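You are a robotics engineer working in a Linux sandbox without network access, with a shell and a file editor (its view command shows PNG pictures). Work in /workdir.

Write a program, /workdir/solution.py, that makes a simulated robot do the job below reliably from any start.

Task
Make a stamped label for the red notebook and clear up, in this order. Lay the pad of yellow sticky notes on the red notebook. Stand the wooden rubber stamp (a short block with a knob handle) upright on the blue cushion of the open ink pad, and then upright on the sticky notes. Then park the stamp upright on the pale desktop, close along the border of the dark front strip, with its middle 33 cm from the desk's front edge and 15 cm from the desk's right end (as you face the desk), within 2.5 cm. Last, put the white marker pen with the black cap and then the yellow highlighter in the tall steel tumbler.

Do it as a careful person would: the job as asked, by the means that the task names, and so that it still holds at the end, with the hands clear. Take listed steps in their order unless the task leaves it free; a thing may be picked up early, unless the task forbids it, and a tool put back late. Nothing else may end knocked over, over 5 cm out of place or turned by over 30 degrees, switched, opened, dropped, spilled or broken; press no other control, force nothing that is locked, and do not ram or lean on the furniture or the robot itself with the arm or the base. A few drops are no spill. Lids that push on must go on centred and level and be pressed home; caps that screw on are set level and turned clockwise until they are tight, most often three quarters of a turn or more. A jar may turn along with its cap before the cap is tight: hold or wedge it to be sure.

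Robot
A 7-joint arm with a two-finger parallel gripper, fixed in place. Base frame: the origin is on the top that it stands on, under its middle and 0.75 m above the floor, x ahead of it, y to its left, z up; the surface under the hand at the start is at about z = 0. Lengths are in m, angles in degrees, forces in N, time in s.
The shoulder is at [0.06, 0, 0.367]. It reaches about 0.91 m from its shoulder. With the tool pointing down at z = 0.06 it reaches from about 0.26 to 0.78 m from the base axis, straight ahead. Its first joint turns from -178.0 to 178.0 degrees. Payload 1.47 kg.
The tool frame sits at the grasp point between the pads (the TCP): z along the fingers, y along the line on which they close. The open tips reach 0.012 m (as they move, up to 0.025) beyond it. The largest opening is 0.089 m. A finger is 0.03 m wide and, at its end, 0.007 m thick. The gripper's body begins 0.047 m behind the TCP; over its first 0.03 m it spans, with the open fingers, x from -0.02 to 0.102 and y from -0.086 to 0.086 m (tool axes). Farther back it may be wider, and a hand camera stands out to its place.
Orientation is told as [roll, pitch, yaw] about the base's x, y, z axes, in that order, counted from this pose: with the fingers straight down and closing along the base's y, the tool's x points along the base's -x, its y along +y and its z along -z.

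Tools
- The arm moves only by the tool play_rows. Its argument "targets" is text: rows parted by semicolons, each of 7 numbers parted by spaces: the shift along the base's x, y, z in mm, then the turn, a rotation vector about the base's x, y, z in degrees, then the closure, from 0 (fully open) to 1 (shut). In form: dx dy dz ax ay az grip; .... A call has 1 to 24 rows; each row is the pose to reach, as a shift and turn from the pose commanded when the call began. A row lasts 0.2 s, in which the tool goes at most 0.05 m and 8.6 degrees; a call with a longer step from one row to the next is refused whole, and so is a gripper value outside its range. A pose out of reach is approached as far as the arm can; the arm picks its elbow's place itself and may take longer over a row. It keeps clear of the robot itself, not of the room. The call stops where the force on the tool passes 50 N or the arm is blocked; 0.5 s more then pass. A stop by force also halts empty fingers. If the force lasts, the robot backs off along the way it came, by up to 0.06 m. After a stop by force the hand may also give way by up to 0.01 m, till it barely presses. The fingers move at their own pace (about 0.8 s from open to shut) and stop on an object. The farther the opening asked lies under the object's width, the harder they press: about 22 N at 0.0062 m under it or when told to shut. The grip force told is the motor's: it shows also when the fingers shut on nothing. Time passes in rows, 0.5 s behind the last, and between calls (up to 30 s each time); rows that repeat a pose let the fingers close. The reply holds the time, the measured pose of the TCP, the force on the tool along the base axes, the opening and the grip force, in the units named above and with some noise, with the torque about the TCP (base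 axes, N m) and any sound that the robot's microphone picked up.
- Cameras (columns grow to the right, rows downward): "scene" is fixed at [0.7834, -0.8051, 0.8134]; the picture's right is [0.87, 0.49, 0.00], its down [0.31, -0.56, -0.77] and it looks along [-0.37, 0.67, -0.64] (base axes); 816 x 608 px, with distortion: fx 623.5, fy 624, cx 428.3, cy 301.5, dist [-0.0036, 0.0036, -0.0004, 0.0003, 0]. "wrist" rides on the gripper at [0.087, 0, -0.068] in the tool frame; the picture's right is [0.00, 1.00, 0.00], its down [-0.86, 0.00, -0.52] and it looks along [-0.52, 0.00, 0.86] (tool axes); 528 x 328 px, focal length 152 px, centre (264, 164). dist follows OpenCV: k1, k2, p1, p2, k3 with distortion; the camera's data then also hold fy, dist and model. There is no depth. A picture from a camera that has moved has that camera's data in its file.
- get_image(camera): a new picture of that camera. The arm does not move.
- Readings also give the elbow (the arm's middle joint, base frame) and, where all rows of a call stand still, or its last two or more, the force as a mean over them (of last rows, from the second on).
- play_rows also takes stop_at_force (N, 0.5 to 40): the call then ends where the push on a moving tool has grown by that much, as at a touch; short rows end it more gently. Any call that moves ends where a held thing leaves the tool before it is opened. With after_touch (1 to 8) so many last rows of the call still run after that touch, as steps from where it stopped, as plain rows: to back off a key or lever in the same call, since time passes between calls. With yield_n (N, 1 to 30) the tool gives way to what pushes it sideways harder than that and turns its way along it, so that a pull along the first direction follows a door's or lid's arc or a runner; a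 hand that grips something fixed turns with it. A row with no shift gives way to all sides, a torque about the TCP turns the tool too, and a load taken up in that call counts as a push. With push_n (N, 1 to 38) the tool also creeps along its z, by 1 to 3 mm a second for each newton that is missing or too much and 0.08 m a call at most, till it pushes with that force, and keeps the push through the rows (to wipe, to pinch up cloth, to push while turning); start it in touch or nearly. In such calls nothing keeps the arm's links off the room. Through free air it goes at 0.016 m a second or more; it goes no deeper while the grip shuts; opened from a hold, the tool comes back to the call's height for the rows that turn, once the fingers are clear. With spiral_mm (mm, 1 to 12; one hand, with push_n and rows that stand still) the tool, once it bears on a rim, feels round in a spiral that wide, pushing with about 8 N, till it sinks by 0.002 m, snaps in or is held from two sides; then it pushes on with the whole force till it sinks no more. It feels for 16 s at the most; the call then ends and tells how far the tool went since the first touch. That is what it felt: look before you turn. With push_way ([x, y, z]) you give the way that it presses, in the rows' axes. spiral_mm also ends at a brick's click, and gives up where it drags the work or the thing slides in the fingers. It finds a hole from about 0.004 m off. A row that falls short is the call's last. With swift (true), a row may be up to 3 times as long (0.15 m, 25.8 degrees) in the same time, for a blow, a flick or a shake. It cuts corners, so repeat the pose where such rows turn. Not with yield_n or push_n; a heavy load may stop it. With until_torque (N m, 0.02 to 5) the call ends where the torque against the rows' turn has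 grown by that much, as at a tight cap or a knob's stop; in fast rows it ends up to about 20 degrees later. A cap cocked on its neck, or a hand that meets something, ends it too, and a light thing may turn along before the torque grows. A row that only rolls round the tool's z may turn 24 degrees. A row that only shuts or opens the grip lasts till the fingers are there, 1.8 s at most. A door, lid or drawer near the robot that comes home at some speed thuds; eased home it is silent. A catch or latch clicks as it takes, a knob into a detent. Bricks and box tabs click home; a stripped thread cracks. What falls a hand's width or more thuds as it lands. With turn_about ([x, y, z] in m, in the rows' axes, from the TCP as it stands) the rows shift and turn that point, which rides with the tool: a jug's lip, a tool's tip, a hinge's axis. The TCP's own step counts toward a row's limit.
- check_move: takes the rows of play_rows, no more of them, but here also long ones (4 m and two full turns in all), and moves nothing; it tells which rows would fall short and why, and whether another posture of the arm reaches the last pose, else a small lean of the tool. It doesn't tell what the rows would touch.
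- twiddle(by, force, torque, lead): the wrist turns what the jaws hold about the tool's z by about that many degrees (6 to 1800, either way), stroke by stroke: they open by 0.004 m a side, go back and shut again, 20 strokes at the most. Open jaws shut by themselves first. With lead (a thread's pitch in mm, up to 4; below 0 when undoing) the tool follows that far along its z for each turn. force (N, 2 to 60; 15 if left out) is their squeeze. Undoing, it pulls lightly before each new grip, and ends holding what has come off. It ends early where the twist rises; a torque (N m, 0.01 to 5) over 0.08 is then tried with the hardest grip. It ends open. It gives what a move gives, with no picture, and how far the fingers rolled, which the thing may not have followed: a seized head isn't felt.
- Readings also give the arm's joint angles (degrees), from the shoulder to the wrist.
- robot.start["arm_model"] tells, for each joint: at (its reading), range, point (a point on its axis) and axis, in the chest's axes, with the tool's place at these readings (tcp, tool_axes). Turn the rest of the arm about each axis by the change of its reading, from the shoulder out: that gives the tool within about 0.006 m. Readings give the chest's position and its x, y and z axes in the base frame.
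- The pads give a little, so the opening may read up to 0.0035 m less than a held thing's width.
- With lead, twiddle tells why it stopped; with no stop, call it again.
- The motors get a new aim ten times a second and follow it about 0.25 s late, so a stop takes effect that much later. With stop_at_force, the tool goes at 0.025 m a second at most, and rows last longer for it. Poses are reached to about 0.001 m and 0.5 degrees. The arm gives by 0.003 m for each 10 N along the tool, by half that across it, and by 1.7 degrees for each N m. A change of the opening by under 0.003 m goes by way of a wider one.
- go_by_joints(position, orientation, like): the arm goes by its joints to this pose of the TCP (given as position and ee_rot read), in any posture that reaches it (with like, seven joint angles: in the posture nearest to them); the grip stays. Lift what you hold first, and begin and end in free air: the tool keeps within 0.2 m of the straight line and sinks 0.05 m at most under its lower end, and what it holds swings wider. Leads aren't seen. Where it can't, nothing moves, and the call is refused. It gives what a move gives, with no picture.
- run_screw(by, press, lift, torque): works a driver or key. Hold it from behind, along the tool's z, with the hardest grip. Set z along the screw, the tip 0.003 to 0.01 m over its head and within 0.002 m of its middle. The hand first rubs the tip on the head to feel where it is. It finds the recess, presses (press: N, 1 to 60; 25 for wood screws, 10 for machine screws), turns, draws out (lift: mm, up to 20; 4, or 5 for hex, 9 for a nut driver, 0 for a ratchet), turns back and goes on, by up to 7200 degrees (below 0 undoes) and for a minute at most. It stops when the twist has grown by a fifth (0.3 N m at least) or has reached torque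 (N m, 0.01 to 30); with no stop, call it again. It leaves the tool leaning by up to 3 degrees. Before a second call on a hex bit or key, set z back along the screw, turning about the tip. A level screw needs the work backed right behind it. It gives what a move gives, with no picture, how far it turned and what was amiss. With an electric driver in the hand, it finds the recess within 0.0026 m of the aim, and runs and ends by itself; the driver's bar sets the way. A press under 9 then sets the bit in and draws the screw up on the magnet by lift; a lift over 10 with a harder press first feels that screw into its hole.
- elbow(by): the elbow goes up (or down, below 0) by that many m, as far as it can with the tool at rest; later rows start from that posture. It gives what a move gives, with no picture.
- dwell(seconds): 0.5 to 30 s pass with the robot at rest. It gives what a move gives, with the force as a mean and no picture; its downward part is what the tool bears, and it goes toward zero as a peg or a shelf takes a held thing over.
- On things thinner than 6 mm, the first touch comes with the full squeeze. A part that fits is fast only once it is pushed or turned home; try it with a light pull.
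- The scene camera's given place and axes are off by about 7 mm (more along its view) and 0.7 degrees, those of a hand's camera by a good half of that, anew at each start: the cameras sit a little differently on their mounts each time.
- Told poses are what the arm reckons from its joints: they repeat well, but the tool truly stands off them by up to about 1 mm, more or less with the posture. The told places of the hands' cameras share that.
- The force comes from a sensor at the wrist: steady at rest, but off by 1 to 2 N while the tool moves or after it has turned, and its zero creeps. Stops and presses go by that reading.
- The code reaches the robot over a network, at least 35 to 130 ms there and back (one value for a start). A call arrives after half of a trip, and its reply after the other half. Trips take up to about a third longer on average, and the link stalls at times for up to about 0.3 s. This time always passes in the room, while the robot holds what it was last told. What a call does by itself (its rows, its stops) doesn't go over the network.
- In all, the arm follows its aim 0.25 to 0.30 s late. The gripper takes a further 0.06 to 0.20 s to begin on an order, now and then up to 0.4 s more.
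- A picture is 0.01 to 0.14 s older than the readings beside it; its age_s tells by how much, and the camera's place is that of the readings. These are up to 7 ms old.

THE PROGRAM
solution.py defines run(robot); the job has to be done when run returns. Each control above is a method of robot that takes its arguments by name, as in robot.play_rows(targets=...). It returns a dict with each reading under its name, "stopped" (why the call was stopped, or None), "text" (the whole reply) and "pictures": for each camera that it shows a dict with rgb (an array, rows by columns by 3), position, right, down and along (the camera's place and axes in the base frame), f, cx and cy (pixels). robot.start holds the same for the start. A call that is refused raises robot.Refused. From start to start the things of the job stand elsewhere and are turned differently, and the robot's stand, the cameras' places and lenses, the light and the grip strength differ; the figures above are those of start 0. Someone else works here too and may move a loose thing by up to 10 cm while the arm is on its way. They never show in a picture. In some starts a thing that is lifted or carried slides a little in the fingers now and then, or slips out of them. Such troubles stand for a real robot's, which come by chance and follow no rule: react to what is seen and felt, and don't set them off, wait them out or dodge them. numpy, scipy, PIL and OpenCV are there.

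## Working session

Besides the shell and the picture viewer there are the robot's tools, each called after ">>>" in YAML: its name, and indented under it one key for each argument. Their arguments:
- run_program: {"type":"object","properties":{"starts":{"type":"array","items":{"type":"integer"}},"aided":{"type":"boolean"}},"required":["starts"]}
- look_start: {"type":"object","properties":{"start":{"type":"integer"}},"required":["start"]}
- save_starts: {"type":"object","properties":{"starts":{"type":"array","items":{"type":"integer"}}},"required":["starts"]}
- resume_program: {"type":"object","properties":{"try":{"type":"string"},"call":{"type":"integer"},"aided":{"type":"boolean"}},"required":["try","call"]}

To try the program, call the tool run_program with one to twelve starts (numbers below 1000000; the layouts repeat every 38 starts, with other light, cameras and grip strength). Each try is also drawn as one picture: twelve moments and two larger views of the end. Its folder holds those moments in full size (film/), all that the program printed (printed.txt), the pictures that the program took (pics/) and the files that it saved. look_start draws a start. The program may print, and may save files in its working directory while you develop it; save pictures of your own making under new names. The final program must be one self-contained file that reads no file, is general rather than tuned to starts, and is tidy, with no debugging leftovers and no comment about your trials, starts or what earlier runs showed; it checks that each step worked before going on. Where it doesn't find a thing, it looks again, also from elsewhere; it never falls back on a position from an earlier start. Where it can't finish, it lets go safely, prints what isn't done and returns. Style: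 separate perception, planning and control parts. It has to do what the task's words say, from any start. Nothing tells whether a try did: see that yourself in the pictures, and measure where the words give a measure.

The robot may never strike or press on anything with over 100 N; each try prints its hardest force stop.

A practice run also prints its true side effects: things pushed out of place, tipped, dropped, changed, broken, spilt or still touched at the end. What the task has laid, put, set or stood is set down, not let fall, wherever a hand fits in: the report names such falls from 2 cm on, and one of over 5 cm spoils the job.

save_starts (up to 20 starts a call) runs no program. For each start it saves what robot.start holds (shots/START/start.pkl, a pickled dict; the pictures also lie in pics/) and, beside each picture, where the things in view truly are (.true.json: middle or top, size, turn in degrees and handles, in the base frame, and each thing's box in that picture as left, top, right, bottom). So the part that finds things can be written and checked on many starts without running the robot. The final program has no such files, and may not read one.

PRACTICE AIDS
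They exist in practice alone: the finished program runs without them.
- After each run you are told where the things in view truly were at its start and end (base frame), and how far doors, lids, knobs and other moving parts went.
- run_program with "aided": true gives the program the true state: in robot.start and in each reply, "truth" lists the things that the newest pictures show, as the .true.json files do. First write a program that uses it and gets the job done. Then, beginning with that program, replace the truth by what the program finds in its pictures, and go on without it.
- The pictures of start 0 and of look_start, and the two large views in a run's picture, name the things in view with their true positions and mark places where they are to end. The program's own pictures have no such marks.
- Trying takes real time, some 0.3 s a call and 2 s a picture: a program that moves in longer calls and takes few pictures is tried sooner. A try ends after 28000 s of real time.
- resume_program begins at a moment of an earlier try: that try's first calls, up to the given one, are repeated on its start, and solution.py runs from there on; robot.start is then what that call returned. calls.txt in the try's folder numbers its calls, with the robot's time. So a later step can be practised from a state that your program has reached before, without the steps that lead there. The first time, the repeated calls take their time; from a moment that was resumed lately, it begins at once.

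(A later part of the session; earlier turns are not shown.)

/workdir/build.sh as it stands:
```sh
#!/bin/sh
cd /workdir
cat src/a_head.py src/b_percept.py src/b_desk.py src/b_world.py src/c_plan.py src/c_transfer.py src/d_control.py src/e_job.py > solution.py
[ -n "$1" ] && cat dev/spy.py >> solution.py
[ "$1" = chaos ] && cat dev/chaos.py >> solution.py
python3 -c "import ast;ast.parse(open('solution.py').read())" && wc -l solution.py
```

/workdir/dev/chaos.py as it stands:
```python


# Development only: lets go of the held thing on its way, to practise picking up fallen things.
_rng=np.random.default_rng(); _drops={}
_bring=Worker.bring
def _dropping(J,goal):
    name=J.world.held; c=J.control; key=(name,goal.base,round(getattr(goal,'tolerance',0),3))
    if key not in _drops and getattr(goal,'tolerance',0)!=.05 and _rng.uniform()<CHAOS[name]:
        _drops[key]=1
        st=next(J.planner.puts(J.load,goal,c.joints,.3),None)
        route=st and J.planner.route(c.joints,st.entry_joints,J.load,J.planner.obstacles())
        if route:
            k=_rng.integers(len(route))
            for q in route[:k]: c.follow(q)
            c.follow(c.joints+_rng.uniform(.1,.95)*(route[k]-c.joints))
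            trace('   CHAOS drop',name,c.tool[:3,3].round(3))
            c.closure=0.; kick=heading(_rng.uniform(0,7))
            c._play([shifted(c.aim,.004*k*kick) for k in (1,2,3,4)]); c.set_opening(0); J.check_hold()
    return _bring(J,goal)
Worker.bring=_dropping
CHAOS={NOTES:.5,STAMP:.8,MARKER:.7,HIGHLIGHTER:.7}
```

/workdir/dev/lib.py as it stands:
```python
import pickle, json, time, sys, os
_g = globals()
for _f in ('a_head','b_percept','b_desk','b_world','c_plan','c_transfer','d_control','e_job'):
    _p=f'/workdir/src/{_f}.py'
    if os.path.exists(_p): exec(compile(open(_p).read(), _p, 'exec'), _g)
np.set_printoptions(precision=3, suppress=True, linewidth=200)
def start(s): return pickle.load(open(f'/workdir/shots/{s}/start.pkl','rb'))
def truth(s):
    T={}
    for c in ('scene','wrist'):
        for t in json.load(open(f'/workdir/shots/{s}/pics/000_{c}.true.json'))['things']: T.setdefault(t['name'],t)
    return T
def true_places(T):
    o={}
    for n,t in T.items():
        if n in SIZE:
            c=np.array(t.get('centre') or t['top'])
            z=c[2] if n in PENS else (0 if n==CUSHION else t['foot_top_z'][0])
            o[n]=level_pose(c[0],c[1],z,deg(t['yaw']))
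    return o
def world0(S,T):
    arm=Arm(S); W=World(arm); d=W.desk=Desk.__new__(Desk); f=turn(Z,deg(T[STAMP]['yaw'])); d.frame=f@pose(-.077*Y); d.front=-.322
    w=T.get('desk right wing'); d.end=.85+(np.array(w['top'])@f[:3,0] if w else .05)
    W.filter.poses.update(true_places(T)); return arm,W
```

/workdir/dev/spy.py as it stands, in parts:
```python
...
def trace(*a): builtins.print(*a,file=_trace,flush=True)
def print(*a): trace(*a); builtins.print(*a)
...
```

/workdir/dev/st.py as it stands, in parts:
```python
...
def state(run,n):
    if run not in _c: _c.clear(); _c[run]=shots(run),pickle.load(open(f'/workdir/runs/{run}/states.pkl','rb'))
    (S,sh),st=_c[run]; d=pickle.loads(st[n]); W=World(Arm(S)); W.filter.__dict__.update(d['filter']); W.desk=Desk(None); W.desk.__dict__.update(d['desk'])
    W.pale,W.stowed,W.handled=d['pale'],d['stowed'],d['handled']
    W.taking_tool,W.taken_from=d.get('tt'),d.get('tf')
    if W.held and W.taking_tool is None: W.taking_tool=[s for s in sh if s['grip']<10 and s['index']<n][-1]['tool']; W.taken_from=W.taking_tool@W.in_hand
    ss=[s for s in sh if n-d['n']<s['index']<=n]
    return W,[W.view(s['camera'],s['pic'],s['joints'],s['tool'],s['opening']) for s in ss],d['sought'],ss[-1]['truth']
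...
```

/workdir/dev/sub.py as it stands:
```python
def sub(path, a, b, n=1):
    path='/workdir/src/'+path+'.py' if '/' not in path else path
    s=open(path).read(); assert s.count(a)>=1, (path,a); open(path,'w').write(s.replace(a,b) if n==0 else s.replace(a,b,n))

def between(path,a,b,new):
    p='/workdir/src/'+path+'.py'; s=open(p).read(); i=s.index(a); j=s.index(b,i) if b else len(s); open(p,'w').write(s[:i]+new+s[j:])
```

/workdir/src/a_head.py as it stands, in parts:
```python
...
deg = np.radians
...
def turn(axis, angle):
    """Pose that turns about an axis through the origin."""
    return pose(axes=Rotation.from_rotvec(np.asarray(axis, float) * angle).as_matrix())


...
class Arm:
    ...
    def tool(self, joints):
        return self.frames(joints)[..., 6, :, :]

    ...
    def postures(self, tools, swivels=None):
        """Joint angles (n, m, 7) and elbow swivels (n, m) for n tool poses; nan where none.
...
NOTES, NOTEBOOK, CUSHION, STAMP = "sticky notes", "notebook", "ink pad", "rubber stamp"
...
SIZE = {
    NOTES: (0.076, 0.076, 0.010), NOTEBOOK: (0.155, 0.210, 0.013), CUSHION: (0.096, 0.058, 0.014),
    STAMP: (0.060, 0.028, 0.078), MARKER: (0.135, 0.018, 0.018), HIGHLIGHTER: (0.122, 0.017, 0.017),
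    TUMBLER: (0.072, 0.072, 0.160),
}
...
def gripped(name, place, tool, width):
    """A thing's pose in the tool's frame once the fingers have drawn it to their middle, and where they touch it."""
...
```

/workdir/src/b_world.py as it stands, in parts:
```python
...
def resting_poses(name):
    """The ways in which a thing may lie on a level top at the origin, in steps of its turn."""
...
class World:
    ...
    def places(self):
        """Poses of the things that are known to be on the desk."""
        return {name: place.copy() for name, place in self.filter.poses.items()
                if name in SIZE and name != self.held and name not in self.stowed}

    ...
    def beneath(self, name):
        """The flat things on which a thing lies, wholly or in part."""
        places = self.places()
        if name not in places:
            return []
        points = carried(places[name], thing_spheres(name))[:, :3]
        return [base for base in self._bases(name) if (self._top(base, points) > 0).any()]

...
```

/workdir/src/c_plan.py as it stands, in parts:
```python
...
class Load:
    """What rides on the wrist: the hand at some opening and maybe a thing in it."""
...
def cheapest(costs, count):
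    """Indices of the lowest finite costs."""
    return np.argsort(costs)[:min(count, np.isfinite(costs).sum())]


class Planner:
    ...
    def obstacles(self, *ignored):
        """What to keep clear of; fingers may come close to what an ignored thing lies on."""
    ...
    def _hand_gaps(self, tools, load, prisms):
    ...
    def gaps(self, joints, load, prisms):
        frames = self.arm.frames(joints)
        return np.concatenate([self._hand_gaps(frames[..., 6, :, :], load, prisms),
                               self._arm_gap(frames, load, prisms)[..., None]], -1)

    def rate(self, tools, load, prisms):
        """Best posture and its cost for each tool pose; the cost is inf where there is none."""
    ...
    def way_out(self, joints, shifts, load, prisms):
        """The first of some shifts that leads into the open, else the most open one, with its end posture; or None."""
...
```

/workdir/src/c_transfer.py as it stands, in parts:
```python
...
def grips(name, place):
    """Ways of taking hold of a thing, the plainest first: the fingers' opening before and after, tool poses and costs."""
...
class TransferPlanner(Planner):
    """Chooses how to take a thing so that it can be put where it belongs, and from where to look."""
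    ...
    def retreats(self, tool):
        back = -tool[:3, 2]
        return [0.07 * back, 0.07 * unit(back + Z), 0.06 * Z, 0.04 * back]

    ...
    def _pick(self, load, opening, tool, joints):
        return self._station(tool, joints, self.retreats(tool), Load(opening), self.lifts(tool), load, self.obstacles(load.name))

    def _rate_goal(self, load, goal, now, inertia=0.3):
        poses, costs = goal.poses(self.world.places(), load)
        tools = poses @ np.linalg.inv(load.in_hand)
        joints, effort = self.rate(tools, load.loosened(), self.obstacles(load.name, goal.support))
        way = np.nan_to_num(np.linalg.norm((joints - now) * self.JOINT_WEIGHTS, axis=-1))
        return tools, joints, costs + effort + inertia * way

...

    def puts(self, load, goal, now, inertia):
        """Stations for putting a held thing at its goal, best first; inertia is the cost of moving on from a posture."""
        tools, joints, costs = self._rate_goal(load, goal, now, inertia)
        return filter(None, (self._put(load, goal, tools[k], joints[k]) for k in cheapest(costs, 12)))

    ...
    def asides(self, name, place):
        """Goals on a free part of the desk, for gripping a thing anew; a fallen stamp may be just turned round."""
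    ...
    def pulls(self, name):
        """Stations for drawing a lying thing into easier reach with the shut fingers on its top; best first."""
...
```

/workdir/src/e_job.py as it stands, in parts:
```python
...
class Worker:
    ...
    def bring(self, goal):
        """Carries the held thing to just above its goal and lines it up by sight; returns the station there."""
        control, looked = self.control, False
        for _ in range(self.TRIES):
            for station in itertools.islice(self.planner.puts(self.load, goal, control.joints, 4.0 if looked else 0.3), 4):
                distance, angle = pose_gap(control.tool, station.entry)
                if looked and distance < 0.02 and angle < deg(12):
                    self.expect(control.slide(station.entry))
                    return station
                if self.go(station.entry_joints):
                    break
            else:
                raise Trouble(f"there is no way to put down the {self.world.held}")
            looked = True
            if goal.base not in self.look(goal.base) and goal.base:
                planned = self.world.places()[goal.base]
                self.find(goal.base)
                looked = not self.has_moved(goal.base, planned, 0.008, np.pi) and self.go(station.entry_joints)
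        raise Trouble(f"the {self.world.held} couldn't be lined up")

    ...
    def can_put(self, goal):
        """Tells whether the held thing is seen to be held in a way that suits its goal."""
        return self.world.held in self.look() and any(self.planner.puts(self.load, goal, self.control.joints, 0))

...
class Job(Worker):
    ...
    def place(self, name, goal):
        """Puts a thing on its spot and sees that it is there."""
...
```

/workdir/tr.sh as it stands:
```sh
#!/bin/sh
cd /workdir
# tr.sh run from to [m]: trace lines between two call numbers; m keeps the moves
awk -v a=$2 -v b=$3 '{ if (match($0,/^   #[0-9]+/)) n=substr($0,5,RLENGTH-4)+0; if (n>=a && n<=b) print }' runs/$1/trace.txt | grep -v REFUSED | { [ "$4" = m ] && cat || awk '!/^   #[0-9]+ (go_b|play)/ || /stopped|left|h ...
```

```bash
cd /workdir && ./tr.sh 016_start19 41 56 m | cut -c1-150 | head -32; n=$(grep -n "lined up" runs/016_start10/trace.txt | cut -d: -f1); head -$n runs/016_start10/trace.txt | grep -v REFUSED | tail -32 | cut -c1-190
```

```text
#41 play t78.6 p[670,62,114] F[-0.1,0.1,-0.5] g28.8/28 q[11,48,-1,82,-16,58,124]  
#42 look w 0.3s rubber e[0,3,-1] y-179/0 t2/1
bring 
#43 go_b t81.8 p[810,104,134] F[-0.3,0.1,-1.3] g28.8/28 q[9,63,1,56,-13,47,38] dq0  
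#45 look ws 0.8s rubber e[-2,0,0] y-95/84 t1/2 | ink pa e[0,1,0] y-95/-95 t1/None
#46 play t83.8 p[809,103,134] F[-0.2,0.3,-0.9] g28.8/28 q[10,63,0,57,-14,46,39]  
#47 play t86.0 p[809,103,96] F[-0.1,0.1,-0.2] g20.1/2 q[10,67,0,56,-14,44,39]  
#48 play t87.0 p[810,103,95] F[-0.1,0.0,0.0] g0.0/15 q[10,67,0,55,-14,43,39] stopped in row 2: the held thing left the tool; the commande 
#49 play t88.7 p[810,103,95] F[-0.2,-0.2,-0.1] g62.1/0 q[10,67,0,55,-14,43,39]  
Trouble: the rubber stamp slipped out of the fingers.
withdraw 
#50 play t92.1 p[790,112,162] F[0.1,-0.1,0.0] g62.1/0 q[11,55,0,66,-14,45,40]  
find rubber stamp
#51 go_b t93.9 p[761,95,193] F[0.2,0.1,0.3] g62.1/0 q[7,40,0,92,0,23,0] dq0  
adopt rubber stamp e[-1,1,-3] y-97/82 t99/102
#52 look w 0.6s rubber e[-1,1,-3] y-97/82 t99/102
#54 look ws 0.7s rubber e[-2,1,-2] y-98/82 t100/102
approach rubber stamp
pull_nearer rubber stamp
#55 play t98.1 p[760,96,194] F[-0.1,0.1,0.0] g0.0/22 q[8,40,0,92,0,23,0]  
Trouble: the rubber stamp is out of reach.
withdraw 
find rubber stamp
#56 go_b t99.3 p[789,90,209] F[-0.1,0.1,0.0] g0.0/22 q[7,44,0,83,0,28,0] dq0  
   #112 look w 0.1s seen hiinmanosttu | steel  e[0, 0, 0] y2/97 t0/0
 find marker pen
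   #113 go_b t178.7 p[248, -112, 129] F[-1.8, 0.0, -2.4] g35.6/0 q[52, -30, -89, 155, -35, 60, -152] dq0  
   #114 look w 0.4s seen himanotu | marker e[0, -1, 0] y173/173 t0/0
 approach marker pen
   #115 go_b t186.6 p[290, -97, 91] F[-3.8, 3.7, -4.4] g35.6/0 q[49, 31, -62, 146, 27, 54, 148] dq1  
   #116 look w 0.6s seen matu | marker e[0, -1, 0] y172/173 t0/0
 grasp marker pen
   #117 play t188.1 p[290, -97, 91] F[-3.8, 3.7, -4.3] g35.6/0 q[48, 31, -62, 146, 27, 54, 148]  
   #118 play t191.5 p[254, -93, 31] F[-0.1, 0.2, 0.1] g35.6/0 q[39, 38, -47, 150, 39, 43, 140]  
   #119 look w 0.6s seen ma | marker e[0, -1, 0] y173/173 t0/0
   #120 play t193.4 p[254, -93, 31] F[-0.1, 0.2, 0.1] g16.8/22 q[39, 38, -47, 150, 39, 43, 140]  
   #121 play t194.7 p[304, -100, 51] F[0.0, 0.1, -0.2] g16.8/22 q[39, 39, -50, 142, 34, 51, 144]  
   #122 look w 0.3s seen himatu | marker e[0, -1, -1] y173/173 t1/1
 bring 
   #123 go_b t196.8 p[487, 8, 277] F[0.7, -2.0, 0.3] g16.8/22 q[50, 9, -63, 121, 33, 73, 120] dq1  
   #124 go_b t198.7 p[465, 80, 308] F[2.0, -4.8, 1.2] g16.8/22 q[53, -14, -65, 140, 52, 61, 66] dq0  
   #126 look ws 0.7s seen hiinmanorusttu | marker e[1, 0, 1] y174/166 t82/90 | steel  e[-1, 0, -1] y3/97 t0/0
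   #127 go_b t201.0 p[458, 81, 310] F[2.0, -5.0, 1.4] g16.8/22 q[30, -23, -36, 151, 55, 43, 77] dq2  
   #129 look ws 0.6s seen hiinmanorusttu | marker e[1, 0, 1] y-167/-171 t81/85 | steel  e[0, 0, -1] y3/97 t0/0
   #130 go_b t203.8 p[512, 76, 341] F[1.9, -4.4, 1.7] g16.8/22 q[-23, -5, 14, 127, 48, 65, 76] dq1  
   #131 go_b t205.3 p[471, 79, 308] F[1.7, -4.7, 1.4] g16.8/22 q[-61, 6, 47, 126, 48, 78, 60] dq5  
   #133 look ws 0.5s seen hiinmanorusttu | marker e[0, 1, 1] y-166/-171 t81/88 | steel  e[-1, 0, -1] y3/97 t0/0
   #134 go_b t208.1 p[472, 62, 366] F[2.1, -4.7, 1.7] g16.8/22 q[-7, -10, -5, 129, 43, 73, 72] dq1  
   #135 go_b t210.1 p[464, 79, 308] F[1.8, -4.9, 1.5] g16.8/21 q[56, -18, -65, 140, 45, 57, 72] dq3  
   #137 look ws 0.6s seen hiinmanorusttu | marker e[1, 1, 2] y-167/-172 t81/87 | steel  e[-1, 0, -1] y3/97 t0/0
   #138 go_b t213.3 p[386, 91, 301] F[3.3, -3.8, 3.3] g16.8/22 q[51, -17, -34, 134, -8, 72, 6] dq2  
   #139 go_b t215.8 p[453, 118, 309] F[0.1, 0.2, 0.2] g16.8/22 q[55, -8, -14, 139, -60, 69, -64] dq2  
   #141 look ws 0.6s seen hiinmanorusttu | marker e[1, -2, 2] y-163/-162 t81/86 | steel  e[0, -1, -1] y2/97 t0/0
   #142 go_b t218.5 p[450, 114, 311] F[0.3, 0.4, 0.0] g16.8/21 q[3, -23, 30, 151, -56, 43, -80] dq1  
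   #144 look ws 0.8s seen hiinmanorusttu | marker e[1, -2, 2] y-163/-164 t81/84 | steel  e[0, -1, -1] y2/97 t0/0
Trouble: the marker pen couldn't be lined up.
```

```bash
cd /workdir/dev && export OMP_NUM_THREADS=1 OPENBLAS_NUM_THREADS=1 && python3 - <<'E'
from sub import sub
sub('c_transfer','def _rate_goal(self, load, goal, now, inertia=0.3):','def _rate_goal(self, load, goal, now):')
sub('c_transfer','costs + effort + inertia * way','costs + effort + 0.3 * way')
sub('c_transfer','''    def puts(self, load, goal, now, inertia):
        """Stations for putting a held thing at its goal, best first; inertia is the cost of moving on from a posture."""
        tools, joints, costs = self._rate_goal(load, goal, now, inertia)
''','''    def puts(self, load, goal, now, steady=False):
        """Stations for putting a held thing at its goal, best first; steady favours the tool's present turn."""
        tools, joints, costs = self._rate_goal(load, goal, now)
        if steady:
            costs += 10 * Rotation.from_matrix(tools[:, :3, :3] @ self.arm.tool(now)[:3, :3].T).magnitude()
''')
sub('e_job','control.joints, 4.0 if looked else 0.3), 4)','control.joints, steady=looked), 4)')
sub('e_job','self.control.joints, 0))','self.control.joints))')
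sub('e_job','distance < 0.02 and angle < deg(12)','distance < 0.025 and angle < deg(16)')
sub('/workdir/dev/chaos.py','c.joints,.3)','c.joints)')
E
cat > v7.py <<'E'
from st import *
from p1 import desc
W,vs,so,T=state(sys.argv[1],int(sys.argv[2])); name=[n for n in SIZE if n.startswith(sys.argv[3])][0]; P=TransferPlanner(W.arm,W); p=W.places()[name]; print(p,W.beneath(name),W.places()[CUSHION][:3,3])
O=P.obstacles(name)
for o,w,tools,c in grips(name,p):
    h=P._hand_gaps(tools,Load(o),O); free=(h>=P.LEAST_GAPS[:3]).all(1); reach=~np.isnan(W.arm.postures(tools,P.SWIVELS)[0][...,0]).all(1); j,e=P.rate(tools,Load(o),O)
    print(o,w,len(tools),'free',free.sum(),'reach',reach.sum(),'both',np.isfinite(e).sum(),'hand gaps of reachable',np.sort(h[reach,1])[::-1][:6])
    for k in cheapest(c+e,3):
        L=Load(w,name,gripped(name,p,tools[k],w)[0]); print('   pick',bool(P._pick(L,o,tools[k],j[k])),'entry',bool(P.way_out(j[k],P.retreats(tools[k]),Load(o),O)),P.gaps(j[k],L,O),[np.isfinite(P._rate_goal(L,g,j[k])[2]).sum() for g in P.asides(name,p)])
print('pull',bool(next(P.pulls(name),None)))
E
python3 v7.py 016_start19 57 rubber
```

```text
[[-0.135 -0.167  0.977  0.838]
 [-0.991  0.004 -0.137  0.095]
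 [ 0.019 -0.986 -0.166  0.03 ]
 [ 0.     0.     0.     1.   ]] ['ink pad'] [ 0.81   0.103 -0.   ]
0.052 0.03 72 free 57 reach 0 both 0 hand gaps of reachable []
0.088 0.06 120 free 120 reach 40 both 40 hand gaps of reachable [0.029 0.029 0.028 0.028 0.028 0.028]
   pick True entry True [ 0.004  0.012 -0.004  0.08 ] [np.int64(0), np.int64(0)]
   pick True entry True [ 0.004  0.012 -0.004  0.084] [np.int64(0), np.int64(0)]
   pick True entry True [ 0.004  0.012 -0.004  0.079] [np.int64(0), np.int64(0)]
0.049 0.021 86 free 82 reach 0 both 0 hand gaps of reachable []
pull False
```

```bash
cd /workdir/dev && export OMP_NUM_THREADS=1 OPENBLAS_NUM_THREADS=1 && python3 - <<'E'
from sub import sub
sub('b_world','''    return max((way[0] for way in resting_poses(name)), key=lambda rest: np.abs(rest[2, :3]) @ np.abs(place[2, :3]))''',
'''    rests = [way[0] @ turn(Z, angle) for way in resting_poses(name) for angle in (0, np.pi)]
    return max(rests, key=lambda rest: rest[2, :3] @ place[2, :3])''')
E
python3 v7.py 016_start19 57 rubber | tail -7; cd ..; ./build.sh chaos
```

```text
0.052 0.03 72 free 57 reach 0 both 0 hand gaps of reachable []
0.088 0.06 120 free 120 reach 40 both 40 hand gaps of reachable [0.029 0.029 0.028 0.028 0.028 0.028]
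   pick True entry True [ 0.004  0.012 -0.004  0.08 ] [np.int64(0), np.int64(66)]
   pick True entry True [ 0.004  0.012 -0.004  0.084] [np.int64(0), np.int64(56)]
   pick True entry True [ 0.004  0.012 -0.004  0.079] [np.int64(0), np.int64(65)]
0.049 0.021 86 free 82 reach 0 both 0 hand gaps of reachable []
pull False
2256 solution.py
```

>>> run_program:
  starts: [19,11,15]
  aided: true

```text
start 19: the program ran to its end; ended at 446 s after 278 calls; force stops 0; side effects: none; picture: runs/017_start19/film.png
truly, at the start (base frame, m): sticky notes middle [0.791, -0.31, 0.005], turned 10.0 degrees; notebook middle [0.58, -0.285, 0.007], turned -57.0 degrees; rubber stamp middle [0.67, 0.06, 0.039], turned 0.0 degrees; ink pad top [0.81, 0.102, 0.014], turned -95.0 degrees; desk right wing top [0.2, 0.02, 0.0], turned 0.0 degrees; marker pen middle [0.424, 0.113, 0.009], turned -116.0 degrees; steel tumbler middle [0.361, -0.056, 0.08], turned -174.0 degrees; highlighter middle [0.224, -0.008, 0.009], turned 23.0 degrees
truly, at the end (base frame, m): sticky notes middle [0.584, -0.287, 0.018], turned -57.0 degrees; notebook middle [0.58, -0.285, 0.007], turned -57.0 degrees; rubber stamp middle [0.899, -0.058, 0.039], turned -176.0 degrees; ink pad top [0.81, 0.102, 0.014], turned -95.0 degrees; desk right wing top [0.2, 0.02, 0.0], turned 0.0 degrees; marker pen middle [0.373, -0.059, 0.071], turned 160.0 degrees; steel tumbler middle [0.361, -0.056, 0.08], turned -174.0 degrees; highlighter middle [0.355, -0.038, 0.065], turned 72.0 degrees
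truly, parts that move: disc write button slides from 0 (shut) to 2 (open) mm: -0 at the start, -0 to -0 on the way, -0 at the end; left charger spring contact slides from 0 (shut) to 4 (open) mm: -0 at the start, -0 to -0 on the way, -0 at the end; right charger spring contact slides from 0 (shut) to 4 (open) mm: -0 at the start, -0 to -0 on the way, -0 at the end; disc writer lid turns from 0 (shut) to 100 (open) degrees: -0 at the start, -0 to -0 on the way, -0 at the end; black disc case lid turns from 0 (shut) to 170 (open) degrees: -0 at the start, -0 to -0 on the way, -0 at the end; white disc case lid turns from 0 (shut) to 170 (open) degrees: -0 at the start, -0 to -0 on the way, -0 at the end
Trouble: the sticky notes slipped out of the fingers.
Trouble: there is no way to put down the sticky notes.
Trouble: the sticky notes slipped out of the fingers.
Trouble: the marker pen slipped out of the fingers.
Trouble: the marker pen slipped out of the fingers.
Trouble: the highlighter slipped out of the fingers.
Trouble: the highlighter slipped out of the fingers.

start 11: the program ran to its end; ended at 345 s after 213 calls; force stops 0; side effects: none; picture: runs/017_start11/film.png
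truly, at the start (base frame, m): sticky notes middle [0.821, -0.36, 0.005], turned -127.0 degrees; notebook middle [0.418, -0.323, 0.007], turned 79.0 degrees; rubber stamp middle [0.616, -0.021, 0.039], turned 0.0 degrees; ink pad top [0.727, 0.06, 0.014], turned 21.0 degrees; marker pen middle [0.484, -0.074, 0.009], turned -35.0 degrees; steel tumbler middle [0.233, 0.078, 0.08], turned -92.0 degrees; highlighter middle [0.233, -0.047, 0.009], turned -40.0 degrees
truly, at the end (base frame, m): sticky notes middle [0.418, -0.321, 0.018], turned -171.0 degrees; notebook middle [0.418, -0.323, 0.007], turned 79.0 degrees; rubber stamp middle [0.801, -0.064, 0.039], turned -1.0 degrees; ink pad top [0.727, 0.06, 0.014], turned 21.0 degrees; desk right wing top [0.1, 0.02, 0.0], turned 0.0 degrees; marker pen middle [0.245, 0.077, 0.072], turned -160.0 degrees; steel tumbler middle [0.233, 0.078, 0.08], turned -92.0 degrees; highlighter middle [0.217, 0.085, 0.065], turned -61.0 degrees
truly, parts that move: right charger spring contact slides from 0 (shut) to 4 (open) mm: -0 at the start, -0 to -0 on the way, -0 at the end; disc write button slides from 0 (shut) to 2 (open) mm: -0 at the start, -0 to -0 on the way, -0 at the end; black disc case lid turns from 0 (shut) to 170 (open) degrees: -0 at the start, -0 to -0 on the way, -0 at the end; left charger spring contact slides from 0 (shut) to 4 (open) mm: -0 at the start, -0 to -0 on the way, -0 at the end; white disc case lid turns from 0 (shut) to 170 (open) degrees: -0 at the start, -0 to -0 on the way, -0 at the end; disc writer lid turns from 0 (shut) to 100 (open) degrees: -0 at the start, -0 to -0 on the way, -0 at the end; copy button slides from 0 (shut) to 2 (open) mm: -0 at the start, -0 to -0 on the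 way, -0 at the end
Trouble: the rubber stamp slipped out of the fingers.
Trouble: the rubber stamp slipped out of the fingers.
Trouble: the highlighter slipped out of the fingers.

start 15: the program ran to its end; ended at 277 s after 177 calls; force stops 0; side effects: none; picture: runs/017_start15/film.png
truly, at the start (base frame, m): sticky notes middle [0.889, -0.098, 0.005], turned -21.0 degrees; notebook middle [0.571, -0.195, 0.007], turned -171.0 degrees; rubber stamp middle [0.836, -0.26, 0.039], turned 0.0 degrees; ink pad top [0.8, 0.035, 0.014], turned 89.0 degrees; desk right wing top [0.1, 0.02, 0.0], turned 0.0 degrees; marker pen middle [0.396, 0.113, 0.009], turned -177.0 degrees; steel tumbler middle [0.505, -0.013, 0.08], turned 115.0 degrees; highlighter middle [0.247, -0.228, 0.009], turned -79.0 degrees
truly, at the end (base frame, m): sticky notes middle [0.569, -0.197, 0.018], turned -142.0 degrees; notebook middle [0.571, -0.195, 0.007], turned -171.0 degrees; rubber stamp middle [0.801, -0.059, 0.039], turned 176.0 degrees; ink pad top [0.8, 0.034, 0.014], turned 89.0 degrees; desk right wing top [0.1, 0.02, 0.0], turned 0.0 degrees; steel tumbler middle [0.505, -0.013, 0.08], turned 115.0 degrees
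truly, parts that move: right charger spring contact slides from 0 (shut) to 4 (open) mm: -0 at the start, -0 to -0 on the way, -0 at the end; disc write button slides from 0 (shut) to 2 (open) mm: -0 at the start, -0 to -0 on the way, -0 at the end; black disc case lid turns from 0 (shut) to 170 (open) degrees: -0 at the start, -0 to -0 on the way, -0 at the end; white disc case lid turns from 0 (shut) to 170 (open) degrees: -0 at the start, -0 to -0 on the way, -0 at the end; left charger spring contact slides from 0 (shut) to 4 (open) mm: -0 at the start, -0 to -0 on the way, -0 at the end; disc writer lid turns from 0 (shut) to 100 (open) degrees: -0 at the start, -0 to -0 on the way, -0 at the end
Trouble: the rubber stamp slipped out of the fingers.
Trouble: the rubber stamp slipped out of the fingers.
```

```bash
cd /workdir && n=$(grep -n "no way to put" runs/017_start19/trace.txt | cut -d: -f1); head -$((n+14)) runs/017_start19/trace.txt | grep -v "REFUSED\|go_b" | tail -30 | cut -c1-170
cat > dev/chk.py <<'E'
"""Compact report on runs: releases, touches, errors."""
import sys,glob,re,os
for pat in sys.argv[1:]:
  for d in sorted(glob.glob('/workdir/runs/'+pat+'*')):
    L=open(d+'/trace.txt').read().split('\n'); out=[]; ctx=''; 
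    for i,l in enumerate(L):
        s=l.strip()
        if s.startswith(('grasp','bring','pull_nearer','put_back','withdraw','let_go','find','approach')): ctx=s.split()[0]
        if s.startswith('STEP'): out.append('|')
        if s.startswith('grasp'): out.append('g')
        if s.startswith('pull'): out.append('PULL')
        if s.startswith('put_back'): out.append('BACK')
        if s.startswith('let_go'): out.append('L')
        if s.startswith('CHAOS'): out.append('chaos')
        if s.startswith('Trouble'): out.append('slip' if 'slipped' in s else '['+s[9:50]+']')
        if s.startswith('changed'): out.append(s[8:])
        if s.startswith('MOVED') and 'pen' not in s: out.append('moved:'+s[6:11])
        if 'UNSEEN' in s: out.append('u')
        m=re.match(r'#(\d+) (play|go_b).* stopped in row',s)
        if m and 'left the tool' not in s and not L[i+1].strip().startswith('let_go') and ctx not in('pull_nearer',): out.append('TOUCH#'+m.group(1))
        m=re.match(r'#(\d+) look',s)
        if m and 'UNSEEN' not in s:
            for n,e in re.findall(r'\| (\w+)[^|]*? e\[([^]]*)\]',s):
                if max(abs(int(x)) for x in e.split(','))>5: out.append('E#%s:%s[%s]'%(m.group(1),n[:3],e.replace(' ','')))
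        if 'heard' in s or 'sound' in s: out.append('snd') if 'left the tool' not in s else 0
        if 'Traceback' in s or 'Error' in s: out.append('CRASH '+s)
    print(os.path.basename(d),re.sub(r'(u )+',lambda m:'u%d '%(len(m.group(0))//2),' '.join(out)),L[-2])
E
python3 dev/chk.py 015_start[236] 016_start[8] 016_start10 017
```

```text
   #25 play t52.9 p[707, -326, 68] F[0.0, 0.0, 0.1] g0.0/23 q[-31, 62, -2, 73, 61, 38, -103]  
   #26 play t54.8 p[707, -326, 68] F[0.0, 0.0, 0.1] g88.5/0 q[-31, 62, -2, 73, 61, 38, -103]  
Trouble: the sticky notes slipped out of the fingers.
 withdraw 
 find sticky notes
   #28 look w 0.1s seen norust | sticky e[-1, 0, -7] y114/25 t0/11
 approach sticky notes
   #30 look w 0.1s seen nost | sticky e[-2, 0, -5] y114/25 t0/11
 grasp sticky notes
   #31 play t61.6 p[705, -298, 90] F[0.7, -0.7, 0.7] g88.5/0 q[-20, 56, -3, 79, -28, 31, 68]  
   #32 play t65.1 p[717, -325, 26] F[0.1, -0.1, 0.2] g88.5/0 q[-22, 69, -3, 66, -27, 30, 65]  
   #33 look w 0.1s seen no | sticky UNSEEN e[-2, 0, -5] y114/25 t0/11
   #34 play t67.2 p[717, -325, 26] F[0.1, -0.2, 0.1] g75.9/28 q[-22, 69, -3, 66, -27, 30, 65]  
   #35 play t68.5 p[716, -324, 71] F[0.1, 0.0, -1.0] g75.9/28 q[-22, 62, -3, 70, -26, 32, 64]  
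   #36 look w 0.1s seen nost | sticky e[-1, 1, 1] y114/24 t10/11
 bring 
   #39 look ws 0.8s seen hiinmanorusttu | notebo e[1, -2, 1] y122/-57 t1/0 | sticky e[0, 1, 1] y43/-47 t1/2
Trouble: there is no way to put down the sticky notes.
 withdraw 
 put_back 
 bring 
   #42 look ws 0.4s seen hiinmanorusttu | sticky e[0, 0, 1] y60/-30 t0/1
   #43 play t77.1 p[532, -86, 67] F[0.3, -0.3, 0.0] g75.9/27 q[-4, 40, 6, 108, -40, 58, 151]  
   #44 play t79.3 p[532, -87, 29] F[0.0, 0.0, -0.3] g75.9/27 q[-3, 46, 5, 106, -41, 55, 153]  
   #45 play t81.2 p[532, -86, 24] F[-0.1, -0.1, 0.3] g75.9/27 q[-4, 47, 6, 105, -42, 55, 153] stopped in row 6: the force on the tool changed by as much a 
 let_go 
   #46 play t82.5 p[532, -86, 24] F[0.1, -0.1, -0.1] g88.8/0 q[-4, 47, 6, 105, -42, 55, 153]  
   #47 play t84.0 p[550, -51, 82] F[0.0, -0.1, 0.2] g88.8/0 q[-2, 41, 8, 103, -38, 63, 151]  
 find sticky notes
   #49 look w 0.2s seen inmanorusttu | sticky e[0, -1, 0] y60/-30 t0/0
015_start22 | g L | g L | g L | g L | u1 E#95:mar[475,-142,-1] u1 E#98:mar[475,-142,-1] g slip 0.000 g L 0.160 | g L snd 0.165 cpu 63 wall 530
015_start35 | g L | g L | g L | g L | g L 0.308 | g L 0.125 cpu 54 wall 484
015_start37 | g L | g L | g L | g L | g L 0.191 | E#123:hig[-2,-11,0] E#126:hig[-2,-12,0] g E#129:hig[-1,-10,0] u1 L 0.258 cpu 49 wall 471
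015_start6 | g L | g E#45:rub[2,0,-7] L | g L | g L | g L 0.228 | g L 0.227 cpu 47 wall 461
016_start8 | g L | g L | g L | g L | g L 0.196 | g L 0.072 cpu 45 wall 416
016_start10 | g L | g L | g slip g L | g L | g [the marker pen couldn't be lined up.] L 0.204 | g L 0.083 cpu 54 wall 550
017_start11 | g L | g L | g chaos slip g E#76:rub[-19,-1,8] g L | g chaos slip g L | g L 0.387 | g chaos slip 0.000 g L 0.076 cpu 56 wall 615
017_start15 | g L | g chaos slip g L | g chaos slip E#86:rub[-8,-3,-7] g u1 E#94:rub[0,-4,-7] L | g L | g L 0.202 | g L snd 0.325 cpu 51 wall 513
017_start19 | g chaos slip E#28:sti[-1,0,-7] g u1 [there is no way to put down the sticky no] BACK L g slip g L | g L | g L | g L | g slip 0.000 g chaos slip 0.000 g L 0.142 | g E#209:hig[0,0,-8] chaos snd slip 0.000 g slip 0.001 g L 0.117 cpu 59 wall 775
```

```bash
cd /workdir && cat build.sh && wc -l src/*.py && ls && ls dev
```

```text
#!/bin/sh
cd /workdir
cat src/a_head.py src/b_percept.py src/b_desk.py src/b_world.py src/c_plan.py src/c_transfer.py src/d_control.py src/e_job.py > solution.py
[ -n "$1" ] && cat dev/spy.py >> solution.py
[ "$1" = chaos ] && cat dev/chaos.py >> solution.py
python3 -c "import ast;ast.parse(open('solution.py').read())" && wc -l solution.py
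   347 src/a_head.py
    87 src/b_desk.py
   356 src/b_percept.py
   317 src/b_world.py
   262 src/c_plan.py
   306 src/c_transfer.py
   115 src/d_control.py
   375 src/e_job.py
  2165 total
build.sh
dev
old
pics
runs
shots
solution.py
src
start0
tr.sh
base.py
cam0.py
chaos.py
chk.py
d1.pkl
d2.pkl
ds.py
e1.py
e2.py
e3.py
e4.py
e5.py
kin0.py
lg.py
lib.py
m0.jpg
m12.jpg
m18.jpg
m24.jpg
m30.jpg
m36.jpg
m6.jpg
mont.py
o1.txt
o2.txt
p1.py
prof
replay.py
rp.py
rp2.sh
show.py
spy.py
st.py
stub.py
sub.py
t1.py
t10.py
t11.py
t12.py
t13.py
t14.py
t15.py
t16.py
t17.py
t18.py
t19.py
t2.py
t20.py
t3.py
t4.py
t5.py
t6.py
t7.py
t8.py
t9.py
tab.py
tab2.py
u1.py
u2.py
u3.py
u4.py
u5.py
u6.py
u7.py
u8.py
v.jpg
v1.py
v2.jpg
v2.py
v3.py
v4.py
v5.py
v6.py
v7.py
```

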